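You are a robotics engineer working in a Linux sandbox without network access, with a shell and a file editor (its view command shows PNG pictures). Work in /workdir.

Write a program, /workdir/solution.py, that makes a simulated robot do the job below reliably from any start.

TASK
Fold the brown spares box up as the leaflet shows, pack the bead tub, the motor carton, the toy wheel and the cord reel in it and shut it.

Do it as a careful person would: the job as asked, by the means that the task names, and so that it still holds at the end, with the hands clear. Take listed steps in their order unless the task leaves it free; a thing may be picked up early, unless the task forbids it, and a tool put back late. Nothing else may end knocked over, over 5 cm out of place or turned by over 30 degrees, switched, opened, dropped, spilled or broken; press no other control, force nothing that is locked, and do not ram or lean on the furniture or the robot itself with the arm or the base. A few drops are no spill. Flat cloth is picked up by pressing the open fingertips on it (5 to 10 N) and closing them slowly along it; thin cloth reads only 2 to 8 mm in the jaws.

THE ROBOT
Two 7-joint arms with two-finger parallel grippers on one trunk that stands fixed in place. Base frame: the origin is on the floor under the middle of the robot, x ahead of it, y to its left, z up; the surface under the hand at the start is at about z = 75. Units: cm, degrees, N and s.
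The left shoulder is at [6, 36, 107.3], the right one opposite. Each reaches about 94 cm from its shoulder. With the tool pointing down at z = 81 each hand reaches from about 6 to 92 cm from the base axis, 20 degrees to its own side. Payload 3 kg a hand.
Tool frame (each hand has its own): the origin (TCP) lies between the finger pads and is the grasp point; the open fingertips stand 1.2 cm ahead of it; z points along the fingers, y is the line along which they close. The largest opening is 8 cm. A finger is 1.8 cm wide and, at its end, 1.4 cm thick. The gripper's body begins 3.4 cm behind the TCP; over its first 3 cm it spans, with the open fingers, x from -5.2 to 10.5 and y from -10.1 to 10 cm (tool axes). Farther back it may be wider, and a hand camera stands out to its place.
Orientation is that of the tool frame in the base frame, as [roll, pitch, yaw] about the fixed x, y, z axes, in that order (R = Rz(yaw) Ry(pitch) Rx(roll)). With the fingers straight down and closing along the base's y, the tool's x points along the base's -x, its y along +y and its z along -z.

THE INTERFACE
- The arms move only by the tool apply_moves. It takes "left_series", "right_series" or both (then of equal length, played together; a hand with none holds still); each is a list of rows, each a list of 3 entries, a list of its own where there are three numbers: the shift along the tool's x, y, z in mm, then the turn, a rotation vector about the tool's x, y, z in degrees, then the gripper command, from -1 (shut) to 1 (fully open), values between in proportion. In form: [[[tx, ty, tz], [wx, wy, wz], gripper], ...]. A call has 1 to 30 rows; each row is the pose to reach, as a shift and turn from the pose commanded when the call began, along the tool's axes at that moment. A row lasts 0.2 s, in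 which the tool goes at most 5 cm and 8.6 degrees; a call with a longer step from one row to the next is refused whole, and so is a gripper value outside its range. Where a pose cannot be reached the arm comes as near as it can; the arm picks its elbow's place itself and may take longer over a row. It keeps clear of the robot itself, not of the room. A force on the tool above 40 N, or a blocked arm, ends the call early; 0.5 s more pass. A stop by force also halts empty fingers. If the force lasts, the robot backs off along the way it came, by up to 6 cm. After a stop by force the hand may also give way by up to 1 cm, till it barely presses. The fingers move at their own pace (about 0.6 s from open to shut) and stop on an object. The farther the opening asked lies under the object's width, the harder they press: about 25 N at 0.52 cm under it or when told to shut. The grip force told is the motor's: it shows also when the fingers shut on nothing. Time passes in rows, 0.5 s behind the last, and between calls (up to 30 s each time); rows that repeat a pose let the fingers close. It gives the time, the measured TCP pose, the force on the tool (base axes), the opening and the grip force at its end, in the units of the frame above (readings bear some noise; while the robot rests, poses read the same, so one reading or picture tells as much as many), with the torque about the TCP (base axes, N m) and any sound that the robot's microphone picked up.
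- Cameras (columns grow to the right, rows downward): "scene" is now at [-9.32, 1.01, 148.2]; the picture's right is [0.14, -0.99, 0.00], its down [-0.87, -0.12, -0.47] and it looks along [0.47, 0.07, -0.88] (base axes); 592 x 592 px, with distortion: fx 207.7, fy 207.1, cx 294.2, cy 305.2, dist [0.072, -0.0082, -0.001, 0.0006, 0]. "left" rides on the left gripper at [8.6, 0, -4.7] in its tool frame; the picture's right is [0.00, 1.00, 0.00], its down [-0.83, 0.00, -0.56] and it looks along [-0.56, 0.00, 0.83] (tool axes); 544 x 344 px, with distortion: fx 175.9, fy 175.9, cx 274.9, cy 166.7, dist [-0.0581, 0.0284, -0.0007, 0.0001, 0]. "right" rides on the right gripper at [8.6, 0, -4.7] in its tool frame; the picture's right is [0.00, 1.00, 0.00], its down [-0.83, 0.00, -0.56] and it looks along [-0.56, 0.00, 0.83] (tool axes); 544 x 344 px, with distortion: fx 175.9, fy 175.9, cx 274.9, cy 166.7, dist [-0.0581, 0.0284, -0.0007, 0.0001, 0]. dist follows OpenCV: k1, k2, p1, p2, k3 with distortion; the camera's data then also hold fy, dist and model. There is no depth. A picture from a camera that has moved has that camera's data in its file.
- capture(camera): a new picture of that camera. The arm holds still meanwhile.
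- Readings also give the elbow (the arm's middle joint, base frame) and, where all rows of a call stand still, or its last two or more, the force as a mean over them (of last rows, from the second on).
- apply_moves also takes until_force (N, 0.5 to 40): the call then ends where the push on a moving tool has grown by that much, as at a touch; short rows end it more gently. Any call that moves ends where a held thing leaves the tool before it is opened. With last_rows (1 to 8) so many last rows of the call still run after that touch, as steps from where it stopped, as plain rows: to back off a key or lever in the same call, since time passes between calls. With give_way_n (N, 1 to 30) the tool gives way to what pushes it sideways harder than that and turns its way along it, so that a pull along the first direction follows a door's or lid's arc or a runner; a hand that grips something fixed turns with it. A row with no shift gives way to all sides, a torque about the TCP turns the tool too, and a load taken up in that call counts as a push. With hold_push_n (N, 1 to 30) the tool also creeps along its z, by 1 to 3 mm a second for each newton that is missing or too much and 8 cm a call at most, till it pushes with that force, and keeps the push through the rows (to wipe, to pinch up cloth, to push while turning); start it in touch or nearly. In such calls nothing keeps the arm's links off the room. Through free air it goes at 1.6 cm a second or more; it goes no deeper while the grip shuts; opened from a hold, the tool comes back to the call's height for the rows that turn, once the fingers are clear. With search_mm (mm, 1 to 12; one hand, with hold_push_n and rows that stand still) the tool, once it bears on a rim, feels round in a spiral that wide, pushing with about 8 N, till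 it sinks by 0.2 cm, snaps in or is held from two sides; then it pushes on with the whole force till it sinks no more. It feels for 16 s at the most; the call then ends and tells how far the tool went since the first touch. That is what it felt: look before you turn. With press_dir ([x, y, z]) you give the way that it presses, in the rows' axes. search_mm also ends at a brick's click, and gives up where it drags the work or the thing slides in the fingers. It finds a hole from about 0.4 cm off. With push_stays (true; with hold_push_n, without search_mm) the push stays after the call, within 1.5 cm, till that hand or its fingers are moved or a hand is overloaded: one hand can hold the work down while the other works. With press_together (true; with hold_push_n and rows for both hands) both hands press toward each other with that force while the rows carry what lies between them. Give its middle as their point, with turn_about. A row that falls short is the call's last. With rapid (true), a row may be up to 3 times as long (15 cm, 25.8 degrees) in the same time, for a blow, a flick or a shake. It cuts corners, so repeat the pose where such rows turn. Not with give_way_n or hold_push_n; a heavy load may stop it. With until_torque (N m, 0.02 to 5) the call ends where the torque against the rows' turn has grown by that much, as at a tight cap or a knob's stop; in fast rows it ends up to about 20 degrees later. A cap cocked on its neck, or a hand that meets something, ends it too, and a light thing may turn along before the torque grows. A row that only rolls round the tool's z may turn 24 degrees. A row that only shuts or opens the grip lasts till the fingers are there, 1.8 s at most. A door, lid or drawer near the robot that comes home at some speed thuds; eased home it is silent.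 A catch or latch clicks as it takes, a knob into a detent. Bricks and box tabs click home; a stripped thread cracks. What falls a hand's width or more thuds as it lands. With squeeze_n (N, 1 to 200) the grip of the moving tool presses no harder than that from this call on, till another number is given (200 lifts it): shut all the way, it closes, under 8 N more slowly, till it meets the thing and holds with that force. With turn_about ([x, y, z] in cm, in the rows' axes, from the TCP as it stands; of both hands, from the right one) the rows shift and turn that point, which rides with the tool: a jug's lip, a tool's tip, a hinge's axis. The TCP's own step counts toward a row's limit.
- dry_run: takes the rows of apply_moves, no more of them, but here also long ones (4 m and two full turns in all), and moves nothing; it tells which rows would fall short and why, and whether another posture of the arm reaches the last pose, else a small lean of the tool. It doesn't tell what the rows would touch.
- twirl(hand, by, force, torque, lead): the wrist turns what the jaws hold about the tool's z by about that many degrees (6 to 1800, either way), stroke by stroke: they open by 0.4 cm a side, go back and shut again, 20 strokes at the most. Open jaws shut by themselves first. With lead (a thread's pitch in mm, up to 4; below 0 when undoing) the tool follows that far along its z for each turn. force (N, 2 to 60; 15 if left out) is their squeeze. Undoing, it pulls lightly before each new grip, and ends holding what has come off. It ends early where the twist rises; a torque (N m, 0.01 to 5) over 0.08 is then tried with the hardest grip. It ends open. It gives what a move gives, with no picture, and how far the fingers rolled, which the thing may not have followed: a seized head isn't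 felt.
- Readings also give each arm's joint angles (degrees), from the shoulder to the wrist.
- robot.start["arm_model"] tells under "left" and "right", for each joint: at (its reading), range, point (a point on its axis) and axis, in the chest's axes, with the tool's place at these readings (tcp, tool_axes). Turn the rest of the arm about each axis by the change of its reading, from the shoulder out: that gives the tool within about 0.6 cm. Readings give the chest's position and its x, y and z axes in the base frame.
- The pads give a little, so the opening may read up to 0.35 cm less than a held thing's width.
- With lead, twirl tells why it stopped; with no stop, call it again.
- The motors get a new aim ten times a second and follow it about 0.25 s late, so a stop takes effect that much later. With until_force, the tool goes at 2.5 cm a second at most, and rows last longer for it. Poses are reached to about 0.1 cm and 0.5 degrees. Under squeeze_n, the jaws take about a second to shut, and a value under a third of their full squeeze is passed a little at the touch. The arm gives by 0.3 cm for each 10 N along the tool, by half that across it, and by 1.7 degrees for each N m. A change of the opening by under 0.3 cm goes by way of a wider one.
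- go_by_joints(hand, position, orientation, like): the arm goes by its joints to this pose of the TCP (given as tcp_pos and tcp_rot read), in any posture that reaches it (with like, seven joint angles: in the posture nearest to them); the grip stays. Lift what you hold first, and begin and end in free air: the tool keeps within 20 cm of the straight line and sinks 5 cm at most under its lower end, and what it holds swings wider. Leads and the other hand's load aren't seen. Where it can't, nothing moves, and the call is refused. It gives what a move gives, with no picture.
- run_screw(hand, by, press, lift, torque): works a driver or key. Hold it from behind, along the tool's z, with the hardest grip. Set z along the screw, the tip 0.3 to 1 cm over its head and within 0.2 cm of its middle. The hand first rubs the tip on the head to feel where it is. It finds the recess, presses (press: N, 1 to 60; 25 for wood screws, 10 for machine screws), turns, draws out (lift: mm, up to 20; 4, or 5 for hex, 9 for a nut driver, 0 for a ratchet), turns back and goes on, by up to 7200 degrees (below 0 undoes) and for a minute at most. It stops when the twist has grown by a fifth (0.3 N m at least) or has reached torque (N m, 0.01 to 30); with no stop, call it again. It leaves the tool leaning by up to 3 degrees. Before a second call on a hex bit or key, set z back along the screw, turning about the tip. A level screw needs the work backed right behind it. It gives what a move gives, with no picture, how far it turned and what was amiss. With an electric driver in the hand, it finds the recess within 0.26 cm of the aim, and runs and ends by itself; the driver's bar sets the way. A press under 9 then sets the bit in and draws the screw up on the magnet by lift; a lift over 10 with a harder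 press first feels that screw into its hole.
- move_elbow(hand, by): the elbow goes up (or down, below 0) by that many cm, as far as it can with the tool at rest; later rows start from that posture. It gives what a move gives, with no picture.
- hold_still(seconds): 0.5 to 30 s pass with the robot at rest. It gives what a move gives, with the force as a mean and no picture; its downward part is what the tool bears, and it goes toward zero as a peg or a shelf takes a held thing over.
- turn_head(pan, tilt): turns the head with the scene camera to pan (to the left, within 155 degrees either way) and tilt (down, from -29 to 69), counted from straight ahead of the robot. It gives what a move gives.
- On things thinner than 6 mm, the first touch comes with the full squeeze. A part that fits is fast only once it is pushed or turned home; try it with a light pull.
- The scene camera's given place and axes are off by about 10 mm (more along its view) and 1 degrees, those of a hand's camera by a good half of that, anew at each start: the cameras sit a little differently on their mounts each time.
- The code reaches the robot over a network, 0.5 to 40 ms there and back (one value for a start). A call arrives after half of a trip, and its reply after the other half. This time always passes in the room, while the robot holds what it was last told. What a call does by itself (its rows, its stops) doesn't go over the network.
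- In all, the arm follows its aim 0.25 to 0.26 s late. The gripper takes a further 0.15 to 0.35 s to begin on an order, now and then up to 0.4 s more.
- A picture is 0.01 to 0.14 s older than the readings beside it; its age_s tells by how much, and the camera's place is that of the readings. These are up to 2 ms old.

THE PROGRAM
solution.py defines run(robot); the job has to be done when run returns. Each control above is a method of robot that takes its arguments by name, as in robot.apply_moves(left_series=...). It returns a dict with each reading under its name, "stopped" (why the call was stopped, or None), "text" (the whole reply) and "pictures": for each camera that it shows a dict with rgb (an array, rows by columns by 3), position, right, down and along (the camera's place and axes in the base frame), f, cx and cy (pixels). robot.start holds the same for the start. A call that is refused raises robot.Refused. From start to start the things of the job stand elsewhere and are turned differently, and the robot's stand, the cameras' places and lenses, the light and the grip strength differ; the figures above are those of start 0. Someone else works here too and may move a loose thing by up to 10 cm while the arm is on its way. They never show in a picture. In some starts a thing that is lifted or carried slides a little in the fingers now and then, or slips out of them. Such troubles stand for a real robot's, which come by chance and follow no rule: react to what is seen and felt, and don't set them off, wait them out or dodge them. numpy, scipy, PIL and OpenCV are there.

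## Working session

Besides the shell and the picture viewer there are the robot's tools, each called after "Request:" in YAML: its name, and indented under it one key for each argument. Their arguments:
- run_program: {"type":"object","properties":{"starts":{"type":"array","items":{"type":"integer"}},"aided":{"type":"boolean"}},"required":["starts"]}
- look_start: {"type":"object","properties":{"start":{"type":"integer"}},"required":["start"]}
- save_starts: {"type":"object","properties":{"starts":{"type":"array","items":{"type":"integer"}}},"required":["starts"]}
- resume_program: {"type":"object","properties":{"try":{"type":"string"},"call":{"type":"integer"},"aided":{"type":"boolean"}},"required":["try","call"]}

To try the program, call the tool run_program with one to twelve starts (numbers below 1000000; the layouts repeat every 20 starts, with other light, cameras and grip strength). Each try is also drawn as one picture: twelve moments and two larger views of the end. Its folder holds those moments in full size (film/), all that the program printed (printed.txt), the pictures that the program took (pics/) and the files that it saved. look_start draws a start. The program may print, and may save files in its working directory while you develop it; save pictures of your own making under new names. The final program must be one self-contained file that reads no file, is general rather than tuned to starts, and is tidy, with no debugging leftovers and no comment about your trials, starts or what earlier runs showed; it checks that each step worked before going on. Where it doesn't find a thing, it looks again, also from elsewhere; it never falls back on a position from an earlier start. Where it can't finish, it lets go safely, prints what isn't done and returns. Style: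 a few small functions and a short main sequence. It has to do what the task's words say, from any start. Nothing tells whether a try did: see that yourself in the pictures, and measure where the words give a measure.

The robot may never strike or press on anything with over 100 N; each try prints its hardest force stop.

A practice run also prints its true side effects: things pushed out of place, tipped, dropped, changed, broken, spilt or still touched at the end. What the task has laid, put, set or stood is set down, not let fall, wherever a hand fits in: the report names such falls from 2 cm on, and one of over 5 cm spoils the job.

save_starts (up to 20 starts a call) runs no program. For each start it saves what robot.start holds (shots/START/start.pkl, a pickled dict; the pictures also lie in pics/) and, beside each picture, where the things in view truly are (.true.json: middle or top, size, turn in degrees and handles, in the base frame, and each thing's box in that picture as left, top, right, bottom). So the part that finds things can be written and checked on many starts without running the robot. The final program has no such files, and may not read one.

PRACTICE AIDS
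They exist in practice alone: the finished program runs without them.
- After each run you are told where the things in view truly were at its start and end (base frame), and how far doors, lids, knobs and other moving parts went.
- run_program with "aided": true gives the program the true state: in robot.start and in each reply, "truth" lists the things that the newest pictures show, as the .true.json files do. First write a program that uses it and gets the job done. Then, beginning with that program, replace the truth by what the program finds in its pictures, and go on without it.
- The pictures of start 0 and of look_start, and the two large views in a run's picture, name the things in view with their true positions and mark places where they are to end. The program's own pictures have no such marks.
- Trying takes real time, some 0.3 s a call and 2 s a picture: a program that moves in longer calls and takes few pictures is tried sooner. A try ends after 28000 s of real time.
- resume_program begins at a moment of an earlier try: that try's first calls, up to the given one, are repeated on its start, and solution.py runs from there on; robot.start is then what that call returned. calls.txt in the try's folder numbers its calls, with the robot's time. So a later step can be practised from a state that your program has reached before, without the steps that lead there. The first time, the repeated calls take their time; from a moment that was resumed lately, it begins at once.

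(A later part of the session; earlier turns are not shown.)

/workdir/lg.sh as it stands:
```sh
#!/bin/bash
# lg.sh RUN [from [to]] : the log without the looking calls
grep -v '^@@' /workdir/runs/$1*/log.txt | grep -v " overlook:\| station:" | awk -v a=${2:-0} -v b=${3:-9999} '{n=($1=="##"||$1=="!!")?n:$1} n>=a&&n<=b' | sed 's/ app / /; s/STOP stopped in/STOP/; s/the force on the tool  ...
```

Request:
run_program:
  starts: [109,111,115,102,112,117]
  aided: true

```text
start 109: the program ran to its end; ended at 793 s after 469 calls; force stops 0; side effects: none; picture: runs/079_start109/film.png
truly, at the start (base frame, cm): brown spares box middle [54.7, -4.1, 75.1], turned -19.0 degrees; bead tub middle [78.2, 32.5, 76.3], turned -49.0 degrees; brown spares box inside top [54.8, -3.9, 75.3], turned -19.0 degrees; motor carton middle [58.6, 34.1, 76.3], turned -40.0 degrees; toy wheel middle [63.2, -55.3, 76.0], turned 178.0 degrees; cord reel middle [53.5, -43.9, 76.3], turned 148.0 degrees; brown spares box lid middle [61.5, 15.9, 75.1], turned to 0.0 degrees (shut 90.0, open 0.0); brown spares box lid flap middle [64.7, 25.2, 75.1], turned to 0.0 degrees (shut 90.0, open 0.0); brown spares box right lid wing middle [71.3, 12.9, 75.1], turned to 0.0 degrees (shut 90.0, open 0.0); brown spares box left lid wing middle [52.0, 19.5, 75.1], turned to 0.0 degrees (shut 90.0, open 0.0); brown spares box back wall middle [58.2, 6.2, 75.1], turned to -0.0 degrees (shut 90.0, open 0.0); brown spares box right back ear middle [68.9, 2.4, 75.1], turned to 0.0 degrees (shut 90.0, open 0.0); brown spares box left back ear middle [47.5, 9.7, 75.1], turned to 0.0 degrees (shut 90.0, open 0.0); brown spares box inner wall middle [49.3, -20.0, 75.1], turned to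 -0.0 degrees (shut 90.0, open 0.0); brown spares box wall top middle [50.3, -17.2, 75.1], turned to -0.0 degrees (shut 90.0, open 0.0); brown spares box front wall middle [51.3, -14.3, 75.1], turned to -0.0 degrees (shut 90.0, open 0.0)
truly, at the end (base frame, cm): brown spares box middle [55.2, -0.2, 75.1], turned 0.0 degrees; brown spares box wall top middle [55.3, -8.0, 80.5], turned to 74.0 degrees (shut 90.0, open 0.0); brown spares box lid flap middle [55.3, -7.2, 78.2], turned to 87.1 degrees (shut 90.0, open 0.0); brown spares box inner wall middle [55.3, -7.7, 78.0], turned to 104.9 degrees (shut 90.0, open 0.0); brown spares box front wall middle [55.3, -8.4, 77.8], turned to 89.7 degrees (shut 90.0, open 0.0); brown spares box left front ear middle [49.5, -8.1, 77.8], turned to 89.6 degrees (shut 90.0, open 0.0); brown spares box lid middle [55.2, 0.5, 80.4], turned to 92.7 degrees (shut 90.0, open 0.0); brown spares box left lid wing middle [47.3, 0.1, 78.4], turned to 98.4 degrees (shut 90.0, open 0.0); brown spares box left side middle [46.5, -0.3, 77.8], turned to 89.8 degrees (shut 90.0, open 0.0); brown spares box right side middle [63.9, -0.1, 77.8], turned to 89.3 degrees (shut 90.0, open 0.0); brown spares box back wall middle [55.1, 8.1, 77.8], turned to 87.7 degrees (shut 90.0, open 0.0); brown spares box left back ear middle [49.4, 7.6, 77.8], turned to 89.5 degrees (shut 90.0, open 0.0); leaflet middle [88.2, -20.0, 88.3], turned -91.0 degrees
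truly, parts that move: brown spares box lid turns from 90 (shut) to 0 (open) degrees: 0 at the start, -1.1 to 92.7 on the way, 92.7 at the end; brown spares box lid flap turns from 90 (shut) to 0 (open) degrees: 0 at the start, 0 to 110.1 on the way, 87.1 at the end; brown spares box right lid wing turns from 90 (shut) to 0 (open) degrees: 0 at the start, 0 to 172 on the way, 97.6 at the end; brown spares box left lid wing turns from 90 (shut) to 0 (open) degrees: 0 at the start, 0 to 172 on the way, 98.4 at the end; brown spares box back wall turns from 90 (shut) to 0 (open) degrees: -0 at the start, -0.7 to 90.5 on the way, 87.7 at the end; brown spares box right back ear turns from 90 (shut) to 0 (open) degrees: 0 at the start, -11.4 to 148 on the way, 89.8 at the end; brown spares box left back ear turns from 90 (shut) to 0 (open) degrees: 0 at the start, -19 to 150.6 on the way, 89.5 at the end; brown spares box inner wall turns from 90 (shut) to 0 (open) degrees: -0 at the start, -0 to 125.2 on the way, 104.9 at the end

start 111: the program ran to its end; ended at 535 s after 312 calls; force stops 3, the hardest at 61 N; side effects: none; picture: runs/079_start111/film.png
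truly, at the start (base frame, cm): brown spares box middle [55.9, -7.4, 75.1], turned -18.0 degrees; bead tub middle [55.6, 40.2, 76.3], turned 173.0 degrees; brown spares box inside top [55.9, -7.2, 75.3], turned -18.0 degrees; motor carton middle [46.1, 26.1, 76.3], turned 65.0 degrees; toy wheel middle [49.9, -43.4, 76.0], turned -94.0 degrees; cord reel middle [39.4, -24.0, 76.3], turned 57.0 degrees; brown spares box left lid wing middle [52.9, 16.2, 75.1], turned to 0.0 degrees (shut 90.0, open 0.0); brown spares box lid flap middle [65.6, 22.0, 75.1], turned to 0.0 degrees (shut 90.0, open 0.0); brown spares box lid middle [62.5, 12.7, 75.1], turned to 0.0 degrees (shut 90.0, open 0.0); brown spares box left back ear middle [48.5, 6.4, 75.1], turned to 0.0 degrees (shut 90.0, open 0.0); brown spares box inner wall middle [50.6, -23.3, 75.1], turned to -0.0 degrees (shut 90.0, open 0.0); brown spares box back wall middle [59.3, 2.9, 75.1], turned to -0.0 degrees (shut 90.0, open 0.0); brown spares box right front ear middle [63.2, -21.1, 75.1], turned to -0.0 degrees (shut 90.0, open 0.0); brown spares box wall top middle [51.6, -20.5, 75.1], turned to -0.0 degrees (shut 90.0, open 0.0); brown spares box front wall middle [52.5, -17.7, 75.1], turned to -0.0 degrees (shut 90.0, open 0.0); brown spares box right lid wing middle [72.3, 9.8, 75.1], turned to 0.0 degrees (shut 90.0, open 0.0)
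truly, at the end (base frame, cm): brown spares box middle [52.2, -12.4, 75.1], turned -8.0 degrees; bead tub middle [54.7, 48.9, 76.3], turned 173.0 degrees; brown spares box inside top [52.2, -12.2, 75.3], turned -8.0 degrees; motor carton middle [45.0, 49.0, 76.3], turned 1.0 degrees; toy wheel middle [50.7, -49.0, 76.0], turned -94.0 degrees; cord reel middle [60.1, -49.0, 76.3], turned 57.0 degrees; brown spares box lid flap middle [55.6, 13.8, 88.6], turned to 0.5 degrees (shut 90.0, open 0.0); brown spares box lid middle [54.6, 6.3, 82.3], turned to 15.7 degrees (shut 90.0, open 0.0); brown spares box left lid wing middle [44.5, 7.9, 82.5], turned to 0.4 degrees (shut 90.0, open 0.0); brown spares box wall top middle [51.1, -20.2, 80.5], turned to 87.5 degrees (shut 90.0, open 0.0); brown spares box inner wall middle [51.2, -19.8, 77.9], turned to 91.7 degrees (shut 90.0, open 0.0); brown spares box front wall middle [51.1, -20.5, 77.8], turned to 89.5 degrees (shut 90.0, open 0.0); brown spares box right lid wing middle [64.8, 5.2, 82.5], turned to 1.1 degrees (shut 90.0, open 0.0); brown spares box right side middle [60.8, -13.5, 77.8], turned to 89.1 degrees (shut 90.0, open 0.0); brown spares box left side middle [43.6, -11.3, 77.8], turned to 89.1 degrees (shut 90.0, open 0.0); brown spares box left back ear middle [44.4, -0.6, 77.8], turned to -11.0 degrees (shut 90.0, open 0.0)
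truly, parts that move: brown spares box left lid wing turns from 90 (shut) to 0 (open) degrees: 0 at the start, 0 to 0.4 on the way, 0.4 at the end; brown spares box lid flap turns from 90 (shut) to 0 (open) degrees: 0 at the start, 0 to 3 on the way, 0.5 at the end; brown spares box lid turns from 90 (shut) to 0 (open) degrees: 0 at the start, -1.1 to 44.5 on the way, 15.7 at the end; brown spares box left back ear turns from 90 (shut) to 0 (open) degrees: 0 at the start, -24.8 to 0 on the way, -11 at the end; brown spares box inner wall turns from 90 (shut) to 0 (open) degrees: -0 at the start, -0 to 125.5 on the way, 91.7 at the end; brown spares box back wall turns from 90 (shut) to 0 (open) degrees: -0 at the start, -1.6 to 37.4 on the way, 24.3 at the end; brown spares box right front ear turns from 90 (shut) to 0 (open) degrees: -0 at the start, -10.7 to 148.8 on the way, 89.6 at the end; brown spares box wall top turns from 90 (shut) to 0 (open) degrees: -0 at the start, -0.2 to 87.5 on the way, 87.5 at the end
191 fold_ears:644 app R[ 0.1 -16.9 1.5]f1w7.99   STOP stopped in row 2 (right hand): the force on the tool passed its limit at 40 N (the readings are from after the [2,27,11,138,-18,16,-58]
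191 !! a hand met something
283 grasp_front_wall:765 app R[-0.3 -7.6 6.7]f6w3.89 BW=24 IW=94 WT=85 box=[52.9,-8.5,75.2],-5,0  STOP stopped in row 9 (right hand): the force on the tool passed its limit at 61 N (the readings are from after the [9,23,15,132,-16,27,39]
283 !! a hand met something
296 grasp_front_wall:765 app R[ 0. -7.7 6.8]f7w3.54 IW=92 WT=88 box=[52.2,-12.1,75.1],-8,0  STOP stopped in row 9 (right hand): the force on the tool passed its limit at 40 N (the readings are from after the [6,20,15,137,-13,24,36]
296 !! a hand met something
Stopped because a hand met something. Not done: raise back, fold flap, turn lid to robot, fold wings, pack, turn lid aside, shut lid

start 115: the program ran to its end; ended at 818 s after 488 calls; force stops 0; side effects: none; picture: runs/079_start115/film.png
truly, at the start (base frame, cm): brown spares box middle [56.1, -0.8, 75.1], turned -12.0 degrees; bead tub middle [44.3, 35.6, 76.3], turned -170.0 degrees; brown spares box inside top [56.2, -0.6, 75.3], turned -12.0 degrees; motor carton middle [63.3, 41.2, 76.3], turned 83.0 degrees; toy wheel middle [55.9, -28.9, 76.0], turned 63.0 degrees; cord reel middle [65.1, -25.2, 76.3], turned -68.0 degrees; brown spares box lid middle [60.5, 19.9, 75.1], turned to 0.0 degrees (shut 90.0, open 0.0); brown spares box left lid wing middle [50.6, 22.4, 75.1], turned to 0.0 degrees (shut 90.0, open 0.0); brown spares box lid flap middle [62.6, 29.5, 75.1], turned to 0.0 degrees (shut 90.0, open 0.0); brown spares box inner wall middle [52.6, -17.2, 75.1], turned to -0.0 degrees (shut 90.0, open 0.0); brown spares box back wall middle [58.4, 9.8, 75.1], turned to -0.0 degrees (shut 90.0, open 0.0); brown spares box wall top middle [53.2, -14.3, 75.1], turned to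 -0.0 degrees (shut 90.0, open 0.0); brown spares box left back ear middle [47.3, 12.1, 75.1], turned to 0.0 degrees (shut 90.0, open 0.0); brown spares box right lid wing middle [70.6, 18.1, 75.1], turned to 0.0 degrees (shut 90.0, open 0.0); brown spares box right front ear middle [64.9, -13.7, 75.1], turned to -0.0 degrees (shut 90.0, open 0.0); brown spares box front wall middle [53.9, -11.4, 75.1], turned to -0.0 degrees (shut 90.0, open 0.0)
truly, at the end (base frame, cm): brown spares box middle [50.3, 0.1, 75.1], turned 1.0 degrees; brown spares box wall top middle [50.4, -7.7, 80.6], turned to 73.5 degrees (shut 90.0, open 0.0); brown spares box inner wall middle [50.4, -7.3, 78.0], turned to 105.4 degrees (shut 90.0, open 0.0); brown spares box front wall middle [50.4, -8.0, 77.8], turned to 89.7 degrees (shut 90.0, open 0.0); brown spares box lid flap middle [50.3, -6.9, 78.0], turned to 86.6 degrees (shut 90.0, open 0.0); brown spares box left front ear middle [44.6, -7.8, 77.8], turned to 89.6 degrees (shut 90.0, open 0.0); brown spares box lid middle [50.3, 0.8, 80.3], turned to 93.3 degrees (shut 90.0, open 0.0); brown spares box left lid wing middle [42.4, 0.4, 78.3], turned to 98.7 degrees (shut 90.0, open 0.0); brown spares box left side middle [41.6, 0.0, 77.8], turned to 89.7 degrees (shut 90.0, open 0.0); brown spares box back wall middle [50.2, 8.4, 77.8], turned to 87.7 degrees (shut 90.0, open 0.0); brown spares box right side middle [59.0, 0.2, 77.8], turned to 89.4 degrees (shut 90.0, open 0.0); brown spares box left back ear middle [44.5, 7.9, 77.8], turned to 89.5 degrees (shut 90.0, open 0.0); leaflet middle [85.8, 5.4, 88.3], turned -103.0 degrees
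truly, parts that move: brown spares box lid turns from 90 (shut) to 0 (open) degrees: 0 at the start, -1.1 to 93.3 on the way, 93.3 at the end; brown spares box left lid wing turns from 90 (shut) to 0 (open) degrees: 0 at the start, 0 to 172 on the way, 98.7 at the end; brown spares box lid flap turns from 90 (shut) to 0 (open) degrees: 0 at the start, 0 to 109.3 on the way, 86.6 at the end; brown spares box inner wall turns from 90 (shut) to 0 (open) degrees: -0 at the start, -0 to 124.9 on the way, 105.4 at the end; brown spares box back wall turns from 90 (shut) to 0 (open) degrees: -0 at the start, -0.5 to 90.5 on the way, 87.7 at the end; brown spares box wall top turns from 90 (shut) to 0 (open) degrees: -0 at the start, -0.2 to 79.6 on the way, 73.5 at the end; brown spares box left back ear turns from 90 (shut) to 0 (open) degrees: 0 at the start, -24.4 to 150.5 on the way, 89.5 at the end; brown spares box right lid wing turns from 90 (shut) to 0 (open) degrees: 0 at the start, 0 to 172 on the way, 98.9 at the end

start 102: the program ran to its end; ended at 729 s after 438 calls; force stops 1, the hardest at 46 N; side effects: motor carton was let fall 3 cm into its place; picture: runs/079_start102/film.png
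truly, at the start (base frame, cm): brown spares box middle [46.9, 4.8, 75.1], turned -170.0 degrees; bead tub middle [47.3, 42.4, 76.3], turned 158.0 degrees; brown spares box inside top [47.0, 4.7, 75.3], turned -170.0 degrees; motor carton middle [33.0, 35.8, 76.3], turned 28.0 degrees; toy wheel middle [36.8, -35.5, 76.0], turned -29.0 degrees; cord reel middle [55.2, -36.4, 76.3], turned -41.0 degrees; brown spares box lid flap middle [52.2, -25.7, 75.1], turned to 0.0 degrees (shut 90.0, open 0.0); brown spares box left front ear middle [56.2, 17.4, 75.1], turned to -0.0 degrees (shut 90.0, open 0.0); brown spares box inner wall middle [44.1, 21.4, 75.1], turned to -0.0 degrees (shut 90.0, open 0.0); brown spares box wall top middle [44.6, 18.5, 75.1], turned to -0.0 degrees (shut 90.0, open 0.0); brown spares box front wall middle [45.1, 15.5, 75.1], turned to -0.0 degrees (shut 90.0, open 0.0); brown spares box lid middle [50.5, -16.0, 75.1], turned to 0.0 degrees (shut 90.0, open 0.0); brown spares box left lid wing middle [60.7, -14.6, 75.1], turned to 0.0 degrees (shut 90.0, open 0.0); leaflet middle [74.2, 9.6, 88.3], turned -92.0 degrees; brown spares box right lid wing middle [40.5, -18.1, 75.1], turned to 0.0 degrees (shut 90.0, open 0.0); brown spares box left side middle [58.1, 6.8, 75.1], turned to -0.0 degrees (shut 90.0, open 0.0)
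truly, at the end (base frame, cm): brown spares box middle [48.0, -7.5, 75.1], turned 79.0 degrees; bead tub middle [46.6, 49.0, 76.3], turned 158.0 degrees; brown spares box inside top [47.8, -7.5, 75.3], turned 79.0 degrees; motor carton middle [51.9, 3.1, 76.3], turned -3.0 degrees; toy wheel middle [36.7, -49.0, 76.0], turned -28.0 degrees; cord reel middle [56.1, -48.8, 76.3], turned -41.0 degrees; brown spares box left lid wing middle [30.1, -12.0, 85.3], turned to 99.9 degrees (shut 90.0, open 0.0); brown spares box right lid wing middle [33.1, 3.4, 85.3], turned to 99.4 degrees (shut 90.0, open 0.0); brown spares box lid flap middle [25.3, -3.0, 91.2], turned to 51.8 degrees (shut 90.0, open 0.0); brown spares box lid middle [30.4, -4.1, 83.7], turned to 7.3 degrees (shut 90.0, open 0.0); brown spares box left side middle [46.3, -16.1, 77.8], turned to 88.8 degrees (shut 90.0, open 0.0); brown spares box left back ear middle [39.1, -11.7, 77.9], turned to 88.4 degrees (shut 90.0, open 0.0); brown spares box wall top middle [55.7, -9.0, 80.5], turned to 76.4 degrees (shut 90.0, open 0.0); brown spares box back wall middle [37.9, -5.5, 76.7], turned to 36.7 degrees (shut 90.0, open 0.0); brown spares box inner wall middle [55.3, -9.0, 78.0], turned to 102.6 degrees (shut 90.0, open 0.0); brown spares box front wall middle [56.0, -9.1, 77.8], turned to 89.6 degrees (shut 90.0, open 0.0)
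truly, parts that move: brown spares box lid flap turns from 90 (shut) to 0 (open) degrees: 0 at the start, 0 to 104.3 on the way, 51.8 at the end; brown spares box left front ear turns from 90 (shut) to 0 (open) degrees: -0 at the start, -15 to 149.8 on the way, 89.6 at the end; brown spares box inner wall turns from 90 (shut) to 0 (open) degrees: -0 at the start, -0.7 to 124.6 on the way, 102.6 at the end; brown spares box wall top turns from 90 (shut) to 0 (open) degrees: -0 at the start, -0.1 to 80.9 on the way, 76.4 at the end; brown spares box front wall turns from 90 (shut) to 0 (open) degrees: -0 at the start, -1.6 to 90.5 on the way, 89.6 at the end; brown spares box lid turns from 90 (shut) to 0 (open) degrees: 0 at the start, -1.1 to 21.4 on the way, 7.3 at the end; brown spares box left lid wing turns from 90 (shut) to 0 (open) degrees: 0 at the start, 0 to 172 on the way, 99.9 at the end; brown spares box right lid wing turns from 90 (shut) to 0 (open) degrees: 0 at the start, 0 to 172 on the way, 99.4 at the end
355 !! the left arm did not reach its pose
  short [-0.  -0.  -4.1] 0.0 355 pick_up:986 app L[48.9 16.2 6.1]f0w6.18    [24,-1,-52,174,-6,7,-22] []
   every row is in reach every row is in reach [13.04, 40.14, 139.0] [-13.89, -45.18, 131.49]
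385 !! the left arm did not reach its pose
  short [-0.  -0.  -3.8] 0.0 385 pick_up:986 app L[48.9 16.3 5.9]f1w6.19    [28,0,-53,174,2,6,-27] []
   every row is in reach every row is in reach [13.56, 39.46, 138.88] [-14.02, -45.06, 131.72]
417 set_down:1011 app L[ 3.4 -3.6 6.5]f5w3.94 box=[48.1,-7.3,75.1],79,0 carton=[52.1,3.5,79.7],3  STOP stopped in row 28 (left hand): the force on the tool passed its limit at 46 N (the readings are from after the [56,30,-21,123,24,30,17]
417 !! a hand met something
Stopped because a hand met something. Not done: pack, turn lid aside, shut lid

start 112: the program ran to its end; ended at 832 s after 494 calls; force stops 0; side effects: none; picture: runs/079_start112/film.png
truly, at the start (base frame, cm): brown spares box middle [49.7, 8.2, 75.1], turned 175.0 degrees; bead tub middle [48.4, 40.5, 76.3], turned 13.0 degrees; brown spares box inside top [49.7, 8.0, 75.3], turned 175.0 degrees; motor carton middle [35.8, 42.0, 76.3], turned 74.0 degrees; toy wheel middle [44.5, -33.2, 76.0], turned -82.0 degrees; cord reel middle [37.2, -27.4, 76.3], turned 156.0 degrees; brown spares box inner wall middle [51.1, 24.9, 75.1], turned to -0.0 degrees (shut 90.0, open 0.0); leaflet middle [79.8, -4.1, 88.3], turned -86.0 degrees; brown spares box wall top middle [50.9, 22.0, 75.1], turned to -0.0 degrees (shut 90.0, open 0.0); brown spares box front wall middle [50.6, 19.0, 75.1], turned to -0.0 degrees (shut 90.0, open 0.0); brown spares box left lid wing middle [58.0, -14.0, 75.1], turned to 0.0 degrees (shut 90.0, open 0.0); brown spares box left front ear middle [61.9, 18.0, 75.1], turned to -0.0 degrees (shut 90.0, open 0.0); brown spares box left back ear middle [60.0, -3.5, 75.1], turned to 0.0 degrees (shut 90.0, open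 0.0); brown spares box right front ear middle [39.3, 19.9, 75.1], turned to -0.0 degrees (shut 90.0, open 0.0); brown spares box lid middle [47.9, -12.8, 75.1], turned to 0.0 degrees (shut 90.0, open 0.0); brown spares box lid flap middle [47.0, -22.6, 75.1], turned to 0.0 degrees (shut 90.0, open 0.0)
truly, at the end (base frame, cm): brown spares box middle [45.2, -0.1, 75.1], turned -180.0 degrees; brown spares box wall top middle [45.2, 7.8, 80.5], turned to 74.2 degrees (shut 90.0, open 0.0); brown spares box inner wall middle [45.2, 7.4, 78.0], turned to 104.7 degrees (shut 90.0, open 0.0); brown spares box lid flap middle [45.2, 7.0, 78.1], turned to 86.9 degrees (shut 90.0, open 0.0); brown spares box front wall middle [45.2, 8.1, 77.8], turned to 89.7 degrees (shut 90.0, open 0.0); brown spares box right front ear middle [39.4, 7.8, 77.8], turned to 89.6 degrees (shut 90.0, open 0.0); brown spares box lid middle [45.2, -0.8, 80.4], turned to 92.9 degrees (shut 90.0, open 0.0); brown spares box right lid wing middle [37.3, -0.5, 78.3], turned to 98.6 degrees (shut 90.0, open 0.0); brown spares box right side middle [36.5, -0.1, 77.8], turned to 89.4 degrees (shut 90.0, open 0.0); brown spares box back wall middle [45.2, -8.3, 77.8], turned to 87.7 degrees (shut 90.0, open 0.0); brown spares box left side middle [53.9, 0.0, 77.8], turned to 89.4 degrees (shut 90.0, open 0.0); brown spares box right back ear middle [39.5, -7.9, 77.8], turned to 89.8 degrees (shut 90.0, open 0.0); leaflet middle [79.8, -4.1, 88.3], turned -86.0 degrees
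truly, parts that move: brown spares box inner wall turns from 90 (shut) to 0 (open) degrees: -0 at the start, -0 to 124.2 on the way, 104.7 at the end; brown spares box wall top turns from 90 (shut) to 0 (open) degrees: -0 at the start, -0.2 to 79.5 on the way, 74.2 at the end; brown spares box front wall turns from 90 (shut) to 0 (open) degrees: -0 at the start, -1.4 to 90.5 on the way, 89.7 at the end; brown spares box left lid wing turns from 90 (shut) to 0 (open) degrees: 0 at the start, 0 to 172 on the way, 98.7 at the end; brown spares box left front ear turns from 90 (shut) to 0 (open) degrees: -0 at the start, -10 to 149.4 on the way, 89.6 at the end; brown spares box left back ear turns from 90 (shut) to 0 (open) degrees: 0 at the start, -10.3 to 148.8 on the way, 89.8 at the end; brown spares box right front ear turns from 90 (shut) to 0 (open) degrees: -0 at the start, -27.9 to 149.2 on the way, 89.6 at the end; brown spares box lid turns from 90 (shut) to 0 (open) degrees: 0 at the start, -1 to 92.9 on the way, 92.9 at the end

start 117: the program ran to its end; ended at 812 s after 473 calls; force stops 1, the hardest at 40 N; side effects: none; picture: runs/079_start117/film.png
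truly, at the start (base frame, cm): brown spares box middle [45.9, 17.2, 75.1], turned 169.0 degrees; bead tub middle [35.6, 41.0, 76.3], turned 35.0 degrees; brown spares box inside top [45.9, 17.0, 75.3], turned 169.0 degrees; motor carton middle [50.1, 48.0, 76.3], turned 156.0 degrees; toy wheel middle [42.5, -40.7, 76.0], turned -53.0 degrees; cord reel middle [45.4, -24.4, 76.3], turned -76.0 degrees; brown spares box inner wall middle [49.1, 33.6, 75.1], turned to -0.0 degrees (shut 90.0, open 0.0); brown spares box wall top middle [48.6, 30.7, 75.1], turned to -0.0 degrees (shut 90.0, open 0.0); brown spares box front wall middle [48.0, 27.8, 75.1], turned to -0.0 degrees (shut 90.0, open 0.0); brown spares box left lid wing middle [51.9, -5.8, 75.1], turned to 0.0 degrees (shut 90.0, open 0.0); brown spares box left front ear middle [59.1, 25.6, 75.1], turned to -0.0 degrees (shut 90.0, open 0.0); brown spares box right front ear middle [36.9, 29.9, 75.1], turned to -0.0 degrees (shut 90.0, open 0.0); brown spares box left back ear middle [54.9, 4.5, 75.1], turned to 0.0 degrees (shut 90.0, open 0.0); leaflet middle [77.3, 9.6, 88.3], turned -87.0 degrees; brown spares box lid middle [41.9, -3.6, 75.1], turned to 0.0 degrees (shut 90.0, open 0.0); brown spares box left side middle [57.0, 15.0, 75.1], turned to -0.0 degrees (shut 90.0, open 0.0)
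truly, at the end (base frame, cm): brown spares box middle [45.1, 0.1, 75.1], turned 180.0 degrees; brown spares box wall top middle [45.2, 8.0, 80.5], turned to 74.5 degrees (shut 90.0, open 0.0); brown spares box inner wall middle [45.2, 7.6, 78.0], turned to 104.5 degrees (shut 90.0, open 0.0); brown spares box lid flap middle [45.2, 7.1, 78.1], turned to 86.8 degrees (shut 90.0, open 0.0); brown spares box front wall middle [45.2, 8.3, 77.8], turned to 89.7 degrees (shut 90.0, open 0.0); brown spares box right front ear middle [39.4, 8.0, 77.8], turned to 89.6 degrees (shut 90.0, open 0.0); brown spares box lid middle [45.1, -0.6, 80.4], turned to 93.0 degrees (shut 90.0, open 0.0); brown spares box right lid wing middle [37.2, -0.2, 78.3], turned to 98.1 degrees (shut 90.0, open 0.0); brown spares box right side middle [36.4, 0.2, 77.8], turned to 89.5 degrees (shut 90.0, open 0.0); brown spares box back wall middle [45.1, -8.1, 77.8], turned to 87.7 degrees (shut 90.0, open 0.0); brown spares box left side middle [53.8, 0.1, 77.8], turned to 89.4 degrees (shut 90.0, open 0.0); brown spares box right back ear middle [39.3, -7.7, 77.8], turned to 89.5 degrees (shut 90.0, open 0.0); leaflet middle [77.3, 9.6, 88.3], turned -87.0 degrees
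truly, parts that move: brown spares box inner wall turns from 90 (shut) to 0 (open) degrees: -0 at the start, -0 to 125.3 on the way, 104.5 at the end; brown spares box wall top turns from 90 (shut) to 0 (open) degrees: -0 at the start, -0.2 to 79.8 on the way, 74.5 at the end; brown spares box front wall turns from 90 (shut) to 0 (open) degrees: -0 at the start, -2.6 to 90.5 on the way, 89.7 at the end; brown spares box left lid wing turns from 90 (shut) to 0 (open) degrees: 0 at the start, 0 to 172 on the way, 98.5 at the end; brown spares box left front ear turns from 90 (shut) to 0 (open) degrees: -0 at the start, -11.2 to 150.1 on the way, 89.6 at the end; brown spares box right front ear turns from 90 (shut) to 0 (open) degrees: -0 at the start, -21.3 to 148.5 on the way, 89.6 at the end; brown spares box left back ear turns from 90 (shut) to 0 (open) degrees: 0 at the start, -11.4 to 150.3 on the way, 89.9 at the end; brown spares box lid turns from 90 (shut) to 0 (open) degrees: 0 at the start, -1 to 93 on the way, 93 at the end
102 lay_at_edge:594 app L[16.9 18.7 1.4]f1w7.98 R[-13.1 12.9 1.3]f1w7.99   STOP stopped in row 1 (right hand): the force on the tool passed its limit at 40 N (the readings are from after the [47,20,8,154,-21,7,75] [15,45,22,106,-28,35,55]
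102 !! a hand met something
```

```bash
cd /workdir; W=260 ./lg.sh 079_start111 168 262 | grep -v "spot\|hover"
```

```text
168 fold_ears:651 R[ 8.6 -12.5 4.3]f2w0.27 LFE=-0 LS=89 [10,16,12,150,-16,14,-50]
169 fold_ears:653 R[ 5.4 -4.5 4.3]f5w0.27 BW=-2 LFE=135 box=[53.2,-5.8,75.2],-3,0 [-12,30,38,135,-43,27,-160]
170 fold_ears:654 R[ 6.4 -3.7 4.4]f5w0.28 LFE=151 [-14,31,41,136,-47,27,-173]
171 fold_ears:655 hol 
172 fold_ears:657 R[ 4. -8. 4.3]f3w0.27 LFE=88 [-8,26,30,138,-34,23,-124]
173 fold_ears:658 R[ 4.1 -8.1 4.3]f0w2.95 LS=87 [-8,26,30,138,-34,23,-124]
174 fold_ears:659 R[ 3.9 -8. 10. ]f0w2.95 box=[53.2,-5.7,75.2],-3,0 [-15,17,40,140,-23,29,-132]
175 fold_ears:650 R[ -8.7 -12.4 4.3]f1w4.47 [1,33,16,119,-18,30,-58]
176 fold_ears:651 R[ -8.6 -12.4 4.3]f1w0.27 RS=90 box=[53.2,-5.7,75.2],-2,0 [1,33,16,119,-18,30,-58]
177 fold_ears:653 R[-5.5 -4.7 4.3]f4w0.27 BW=-0 RFE=135 box=[53.2,-5.7,75.1],-3,0 [35,33,-9,119,10,29,67]
178 fold_ears:654 R[-6.4 -3.9 4.3]f7w0.31 RFE=149 box=[53.3,-5.6,75.2],-2,0 [38,34,-12,116,13,31,81]
179 fold_ears:655 hol 
180 fold_ears:657 R[-4. -8. 4.3]f3w0.27 RFE=87 box=[53.2,-5.6,75.1],-3,0 [23,29,0,125,0,26,24]
181 fold_ears:658 R[-4. -7.9 4.2]f1w2.95 RS=84 box=[53.2,-5.6,75.2],-3,0 [23,29,0,125,0,26,24]
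182 fold_ears:659 R[-4.2 -8. 9.9]f1w2.95 [23,22,0,126,0,32,24]
## 188 at [53.1 -5.7 -2.7] e[-0.1 -0.1 0.3] sh0.85 RFE90/87 LFE87/88 LBE4/-8
## vote+ (ear,1,-1):363/0.99
## vote+ (ear,-1,-1):817/1.00
## STEP fold_back_ears from 188
## vote- (ear,1,1):60/0.33
## vote- (ear,-1,1):809/0.11
189 fold_ears:643 L[-0. 14.1 15. ]f0w7.95 R[ 0. -17. 9.2]f1w7.99 [5,16,25,127,-11,39,-55] [-3,14,18,141,-10,25,-64]
190 fold_ears:644 R[ 0.1 -17. 2.1]f1w7.99 [1,26,12,139,-17,17,-58]
191 fold_ears:644 R[ 0.1 -16.9 1.5]f1w7.99 STOP row 2 (right hand): the force on the tool passed its limit at 40 N (the readings are from after the [2,27,11,138,-18,16,-58]
!! a hand met something
192 let_go:524 L[-0. 14.1 15. ]f1w7.95 [5,16,25,127,-11,39,-55]
193 let_go:525 L[-0.1 14.1 20.1]f1w7.95 [4,11,27,125,-7,45,-58]
194 let_go:524 R[ 0.1 -16.9 1.6]f1w7.99 [2,27,11,138,-18,16,-58]
195 let_go:525 R[ 0. -17. 6.5]f1w7.99 [-2,19,16,140,-13,22,-62]
196 let_go:527 L[-0.1 14.1 22. ]f1w7.95 R[ -0. -16.9 21.8]f0w7.99 [3,9,27,125,-6,48,-59] [-5,-3,22,139,2,44,-72]
## 202 at [53.1 -5.7 -2.7] e[-0.1 -0.1 0.3] sh0.91 LW-5/0 LBE88/-8
## vote+ (ear,1,1):70/0.30
## vote+ (ear,-1,1):22/0.95
203 fold_ears:643 L[-0. 14. 15.2]f1w7.95 R[ -0.1 -17. 9.2]f2w7.99 [4,16,26,126,-11,39,-55] [-3,15,18,141,-10,26,-64]
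204 fold_ears:644 R[ -0.2 -16.9 2.1]f1w7.99 [1,26,12,138,-18,17,-58]
205 fold_ears:644 R[ -0.1 -17. 1.5]f12w7.95 [2,27,12,138,-19,17,-58]
206 fold_ears:650 L[-8.6 12.5 4.2]f1w4.45 [10,41,18,106,-20,36,-52]
207 fold_ears:651 L[-8.6 12.5 4.2]f2w0.28 RS=90 box=[53.1,-5.6,75.2],-3,0 [10,41,18,106,-20,36,-52]
208 fold_ears:653 L[-5.5 4.7 4.2]f4w0.28 RBE=135 [42,40,-7,104,7,36,73]
209 fold_ears:654 L[-6.4 3.9 4.3]f6w0.30 RBE=149 RS=88 [44,42,-10,100,11,39,87]
210 fold_ears:655 hol box=[53.2,-5.6,75.2],-3,0 
211 fold_ears:657 L[-4.1 8. 4.3]f1w0.28 RBE=88 RS=90 box=[53.1,-5.6,75.2],-2,0 [31,36,2,111,-2,32,30]
212 fold_ears:658 L[-4.1 8. 4.3]f1w2.98 RS=85 [31,36,2,111,-2,32,30]
213 fold_ears:659 L[-4.1 7.8 10. ]f1w2.98 [31,30,3,112,-2,38,30]
## 219 at [53. -5.7 -2.5] e[-0.1 -0.1 0.5] sh0.89 RBE88/88 LW-6/0 LBE88/-8
## vote+ (ear,1,1):0/-1.00
## vote+ (ear,-1,1):800/1.00
## STEP raise_front from 219
## vote- front:4036/0.05
220 raise_front:676 L[ 9.7 2. 10.1]f1w4.51 R[ 1. -20. 11.3]f1w0.01 [17,23,28,128,-19,33,-33] [-5,9,17,145,-6,27,19]
221 raise_front:677 L[8.6 2. 2.8]f1w4.51 R[ 0.9 -23. 1.7]f0w0.01 [21,34,22,124,-28,27,-28] [-18,27,18,137,65,33,31]
222 raise_front:679 L[8.6 2. 2.8]f0w0.26 LS=90 [21,34,22,124,-28,27,-28]
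223 raise_front:681 L[8.7 1.9 9. ]f1w0.26 LS=72 box=[52.6,-5.7,78.8],-2,17 [17,25,28,126,-22,33,-32]
224 raise_front:682 R[ 1. -19.5 1.7]f1w0.01 [-15,28,21,137,68,30,32]
225 raise_front:683 L[8.6 2. 2.8]f3w0.26 R[ 1. -19.3 3.1]f2w0.01 FW=13 IW=6 LS=91 WT=6 box=[53.1,-5.6,75.4],-2,1 [21,34,22,124,-28,26,-28] [-15,26,21,138,67,32,34]
226 raise_front:684 R[ 1. -9.8 10.3]f2w0.01 FW=83 box=[53.1,-5.6,75.1],-2,0 [-8,16,26,138,68,31,49]
227 raise_front:685 R[ 1. -18.4 4.9]f0w0.01 FW=39 IW=1 WT=1 [-14,23,21,139,67,33,36]
228 raise_front:686 R[ 1.1 -22.4 4.8]f0w0.01 [-16,22,18,140,64,36,35]
229 raise_front:687 L[8.6 2. 2.8]f1w4.51 LS=87 box=[53.1,-5.6,75.2],-2,0 [21,34,22,124,-28,26,-27]
## 235 at [53. -5.7 -2.2] e[-0.1 -0.1 -0.2] sh0.85 FW42/39 LBE88/-8
## vote+ front:4139/0.96
## STEP roll_front from 235
## vote- front:3749/0.02
## vote- top:742/0.07
## vote- inner:0/-1.00
236 crease_inner_wall:707 L[ 0. 21.4 11.6]f1w7.99 R[ 0.1 -16.2 7.2]f1w2.97 [-4,16,25,136,18,26,-89] [-3,18,18,140,51,24,-31]
237 crease_inner_wall:709 L[-0. 21.4 2.3]f2w7.99 [-2,30,22,134,15,14,-89]
238 crease_inner_wall:709 L[-0.1 21.4 1.7]f10w7.98 [0,31,21,133,17,14,-91]
239 crease_inner_wall:710 R[ 0.1 -12.1 8.4]f1w2.98 FW=55 [0,18,19,138,50,23,-25]
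240 crease_inner_wall:711 R[ 0.1 -12.1 8.5]f1w0.26 FW=61 box=[53.1,-5.6,75.3],-2,1 [0,18,19,139,50,23,-25]
241 crease_inner_wall:713 R[ 0. -10.7 6. ]f2w0.27 FW=38 IW=85 WT=12 box=[53.2,-5.6,75.1],-2,0 [52,35,-19,115,-28,63,56]
242 crease_inner_wall:715 hol 
243 crease_inner_wall:716 R[ -0. -12.6 7.3]f2w0.26 IW=48 WT=1 box=[53.2,-5.6,75.3],-2,1 [26,18,-4,138,3,24,21]
244 crease_inner_wall:717 R[ -0. -12.6 7.3]f1w4.28 box=[53.2,-5.6,75.1],-2,0 [26,18,-4,138,3,24,21]
245 crease_inner_wall:718 R[ 0. -12.7 12. ]f1w4.28 box=[53.2,-5.6,75.2],-2,0 [26,12,-5,138,2,30,22]
246 roll_front:752 R[ 0.1 -19.1 7.7]f1w4.28 box=[53.2,-5.6,75.1],-2,0 [9,16,4,141,47,25,-29]
247 roll_front:753 R[ 0. -7.5 6.2]f3w4.27 FW=90 IW=89 LFE=90 RFE=90 WT=10 [19,22,7,134,49,20,-18]
248 roll_front:753 R[-0. -7.3 3.9]f11w1.73 IW=126 WT=36 box=[53.2,-5.6,75.2],-2,0 [43,27,-15,132,17,22,16]
249 roll_front:754 L[-0. 21.4 4.3]f0w7.99 IW=122 WT=46 [-1,27,22,135,17,17,-90]
250 seat_tabs:726 R[-0.1 -7.8 2.7]f8w1.01 WT=57 box=[53.2,-5.7,75.1],-2,0 [42,29,-14,132,18,21,15]
251 seat_tabs:728 R[-0.1 -7.8 2.5]f11w1.02 IW=120 [42,29,-14,131,18,21,15]
252 seat_tabs:728 R[-0.1 -7.8 2.5]f16w0.97 IW=118 WT=61 [44,29,-16,131,16,22,17]
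253 seat_tabs:728 R[-0.1 -7.8 2.4]f24w0.98 IW=111 WT=69 [46,30,-17,131,15,23,19]
254 seat_tabs:728 R[-0.1 -7.8 2.3]f27w1.04 IW=105 WT=75 [48,30,-19,130,13,24,21]
255 seat_tabs:728 R[-0.1 -7.8 2.2]f33w1.10 IW=98 WT=82 box=[53.2,-5.6,75.1],-2,0 HEARD click, click [50,31,-21,129,11,25,23]
256 seat_tabs:732 R[-0. -7.7 2.6]f1w0.94 box=[53.1,-5.6,75.4],-2,1 [42,29,-14,131,18,22,15]
257 seat_tabs:733 R[-0. -7.7 2.6]f1w2.94 WT=80 box=[53.1,-5.6,75.1],-2,0 [42,29,-14,131,18,22,15]
## 263 at [53.1 -5.8 -2.1] e[ 0. -0.2 -0.1] sh0.95 FW90/90 WT81/80 IW100/99 LS83/89 LW-5/0 LBE88/-8
## vote+ front:3689/0.99
## vote+ top:782/1.00
## vote+ inner:14/1.00
## STEP raise_back from 263
## vote- back:19565/0.05
## vote- lid:5247/0.22
```

```bash
cd /workdir && W=230 ./lg.sh 079_start102 338 420 | grep -v "spot \(bead\|toy\|cord\)"; echo; W=230 ./lg.sh 079_start117 90 112
```

```text
349 hover:964 L[24.3 19.8 37. ]f1w7.99 [25,-57,2,157,2,80,25]
350 hover:965 L[48.2 10. 16.1]f0w7.99 [8,-19,-33,164,-18,34,-8]
351 hover:967 cap 
## spot motor carton [33.2 48.8 0. ] err [ 0.23 -0.12 0. ]
352 hover:972 L[49. 15.6 6.5]f1w6.18 [13,-2,-40,173,-6,8,-22]
353 hover:967 cap 
## spot motor carton [32.5 48.7 0. ] err [-0.52 -0.2 0. ]
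354 hover:972 L[48.9 16.2 6.5]f1w6.18 [21,-2,-51,174,-14,8,-16]
355 pick_up:986 L[48.9 16.2 6.1]f0w6.18 [24,-1,-52,174,-6,7,-22]
!! the left arm did not reach its pose
356 let_go:524 L[49. 16.2 6.1]f1w8.02 [24,-1,-52,174,-6,7,-22]
357 let_go:525 L[48.9 16.2 11.1]f1w8.02 [11,-20,-48,173,-37,25,-1]
358 let_go:524 R[-23.7 20.5 37. ]f1w7.95 [25,-57,2,157,2,80,26]
359 let_go:525 R[-23.6 20.5 42. ]f1w7.95 [25,-56,2,149,2,86,26]
360 let_go:527 L[49.1 16.3 21.9]f0w8.02 R[-23.6 20.5 42. ]f1w7.95 [6,-47,-38,169,-33,55,-2] [25,-56,2,149,2,86,26]
## 366 at [ 49.4 -0. -89.2] e[ 0.1 -0.1 -0.2] sh0.96 
## 372 at [ 49.4 0. -89.3] e[ 0.1 -0.1 -0.3] sh0.95 
## spot motor carton [33.2 47.4 90. ] err [ 0.15 -1.55 -90. ]
## spot motor carton [32.9 48.2 0. ] err [-0.15 -0.72 0. ]
379 hover:964 L[24.3 19.9 37. ]f0w8.02 [25,-57,2,157,2,80,26]
380 hover:965 L[48.2 10. 16. ]f1w8.02 [8,-19,-32,164,-18,34,-8]
381 hover:967 cap 
## spot motor carton [33.2 48.7 0. ] err [ 0.15 -0.2 0. ]
382 hover:972 L[48.8 15.6 6.4]f1w6.19 [13,-1,-40,173,-4,8,-22]
383 hover:967 cap 
## spot motor carton [32.5 48.7 0. ] err [-0.52 -0.2 0. ]
384 hover:972 L[49. 16.3 6.4]f1w6.19 [23,-2,-53,174,-12,8,-18]
385 pick_up:986 L[48.9 16.3 5.9]f1w6.19 [28,0,-53,174,2,6,-27]
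!! the left arm did not reach its pose
386 let_go:524 L[48.9 16.3 5.9]f1w7.99 [28,0,-53,174,2,6,-27]
387 let_go:525 L[48.9 16.3 10.8]f1w7.99 [12,-19,-50,173,-37,24,-1]
388 let_go:524 R[-23.8 20.4 37. ]f1w7.95 [25,-57,2,157,1,80,26]
389 let_go:525 R[-23.7 20.5 42. ]f1w7.95 [25,-56,2,150,2,86,26]
390 let_go:527 L[48.9 16.3 22.1]f1w7.99 R[-23.7 20.5 41.9]f0w7.95 [7,-47,-38,169,-33,56,-1] [25,-56,2,150,2,86,26]
## 396 at [ 49.4 0. -89.2] e[ 0.1 -0.1 -0.2] sh0.97 
## 402 at [ 49.4 0. -89.2] e[ 0.1 -0.1 -0.2] sh0.93 
## spot motor carton [33.2 47.4 90. ] err [ 0.15 -1.47 -90. ]
## spot motor carton [32.8 48.2 0. ] err [-0.22 -0.72 0. ]
409 hover:964 L[24.2 19.9 37. ]f1w7.99 [25,-57,2,157,2,80,26]
410 hover:965 L[48.1 10.1 15.9]f0w7.99 [9,-19,-34,164,-19,34,-7]
411 hover:967 cap 
## spot motor carton [33.2 48.7 0. ] err [ 0.15 -0.2 0. ]
412 hover:972 L[48.9 15.5 6.4]f1w6.21 [13,-1,-40,173,-7,8,-20]
413 hover:967 cap 
## spot motor carton [32.5 48.7 0. ] err [-0.52 -0.2 0. ]
414 hover:972 L[49. 16.1 6.4]f1w6.21 [12,-2,-41,174,-11,8,-18]
415 pick_up:986 L[49. 16.1 1.9]f0w6.21 [-12,14,0,166,55,0,-66]
416 pick_up:987 L[49. 16.1 1.9]f1w3.98 carton=[33.0,48.8,76.3],0 [-12,14,0,166,55,0,-66]
417 set_down:1011 L[ 3.4 -3.6 6.5]f5w3.94 box=[48.1,-7.3,75.1],79,0 carton=[52.1,3.5,79.7],3 STOP row 28 (left hand): the force on the tool passed its limit at 46 N (the readings are from after the [56,30,-21,123,24,30,17]
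!! a hand met something
418 let_go:522 L[ 3.4 -3.6 6.5]f1w3.94 carton=[52.1,3.4,79.7],3 STOP row 1 (left hand): touch
419 let_go:524 L[ 3.4 -3.5 6.5]f2w5.92 box=[48.0,-7.5,75.1],79,0 carton=[51.9,3.1,76.3],0 [56,29,-21,123,24,30,17]
420 let_go:525 L[ 3.7 -3.5 11.5]f1w5.92 [58,23,-24,124,19,35,21]

91 lay_at_edge:588 L[16.5 4.1 15.4]f1w7.98 R[-16.4 3.7 15.4]f1w7.99 [26,-26,20,173,16,32,20] [21,44,25,83,-20,58,62]
92 lay_at_edge:589 L[16.6 4.1 2.2]f1w7.98 R[-16.3 3.9 2.3]f1w7.99 [35,12,-3,168,-36,-1,56] [24,56,20,82,-23,47,63]
93 lay_at_edge:590 L[16.2 4.1 1.3]f0w7.98 R[-16.1 4. 1.5]f1w7.99 [38,15,-7,167,-36,-3,57] [24,56,20,82,-24,46,64]
94 lay_at_edge:591 L[14.8 3.9 1.4]f1w7.98 R[-14.9 4. 1.3]f1w7.99 box=[45.9,17.2,75.2],169,0 [33,15,-3,166,-36,-1,55] [24,55,20,84,-24,45,65]
95 lay_at_edge:593 L[15. 6.1 1.5]f1w7.98 R[-14.6 5.4 1.3]f2w7.99 box=[45.3,16.3,75.2],170,0 [35,16,-1,164,-33,0,58] [23,53,20,88,-24,43,63]
96 lay_at_edge:593 L[15.4 8.2 1.5]f2w7.99 R[-14.3 6.6 1.4]f2w8.00 box=[44.5,14.9,75.2],171,0 [37,16,2,163,-31,1,61] [21,52,22,92,-26,42,63]
97 lay_at_edge:593 L[15.6 10.3 1.4]f3w7.98 R[-13.9 7.9 1.5]f3w8.00 box=[43.8,13.3,75.2],172,0 [38,17,3,162,-28,2,64] [20,50,22,95,-26,40,62]
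98 lay_at_edge:593 L[15.8 12.3 1.3]f0w7.98 R[-13.7 9.1 1.4]f0w7.99 box=[43.1,11.9,75.2],174,0 [41,17,4,160,-26,3,67] [19,48,22,98,-27,38,60]
99 lay_at_edge:593 L[15.9 14.3 1.4]f2w7.98 R[-13.4 10.4 1.4]f3w7.99 box=[42.5,10.4,75.2],176,0 [42,18,6,158,-24,5,69] [17,47,22,101,-27,37,58]
100 lay_at_edge:593 L[16.2 16.5 1.3]f1w7.98 R[-13. 11.7 1.3]f1w7.99 box=[41.7,8.9,75.2],177,0 [44,19,7,156,-23,6,72] [16,46,22,104,-28,35,57]
101 lay_at_edge:593 L[16.4 18.6 1.4]f1w7.98 R[-12.7 12.9 1.3]f2w7.99 box=[40.9,7.4,75.2],179,0 [46,20,8,154,-21,7,75] [15,44,22,107,-28,34,56]
102 lay_at_edge:594 L[16.9 18.7 1.4]f1w7.98 R[-13.1 12.9 1.3]f1w7.99 STOP row 1 (right hand): the force on the tool passed its limit at 40 N (the readings are from after the [47,20,8,154,-21,7,75] [15,45,22,106,-28,35,55]
!! a hand met something
103 let_go:524 L[16.9 18.7 1.4]f0w7.98 [47,20,8,154,-21,7,75]
104 let_go:525 L[17. 18.6 6.5]f1w7.98 [39,9,18,157,-10,15,67]
105 let_go:524 R[-13.1 12.8 1.3]f0w7.99 [15,45,22,106,-28,34,55]
106 let_go:525 R[-13.1 12.9 6.3]f1w7.99 [13,39,25,108,-25,38,53]
107 let_go:527 L[17. 18.5 21.8]f1w7.98 R[-13.1 12.8 22. ]f1w7.99 [39,-19,22,155,11,44,52] [8,23,32,107,-15,54,47]
## 113 at [40.8 7.4 -0.7] e[-0.1 -0. 0.3] sh0.91 RS59/-0
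## vote+ (side,1):933/0.18
## vote+ (side,-1):0/-1.00
## 119 at [40.8 7.3 -0.8] e[-0.1 -0.1 0.2] sh0.74 RS-2/-0
```

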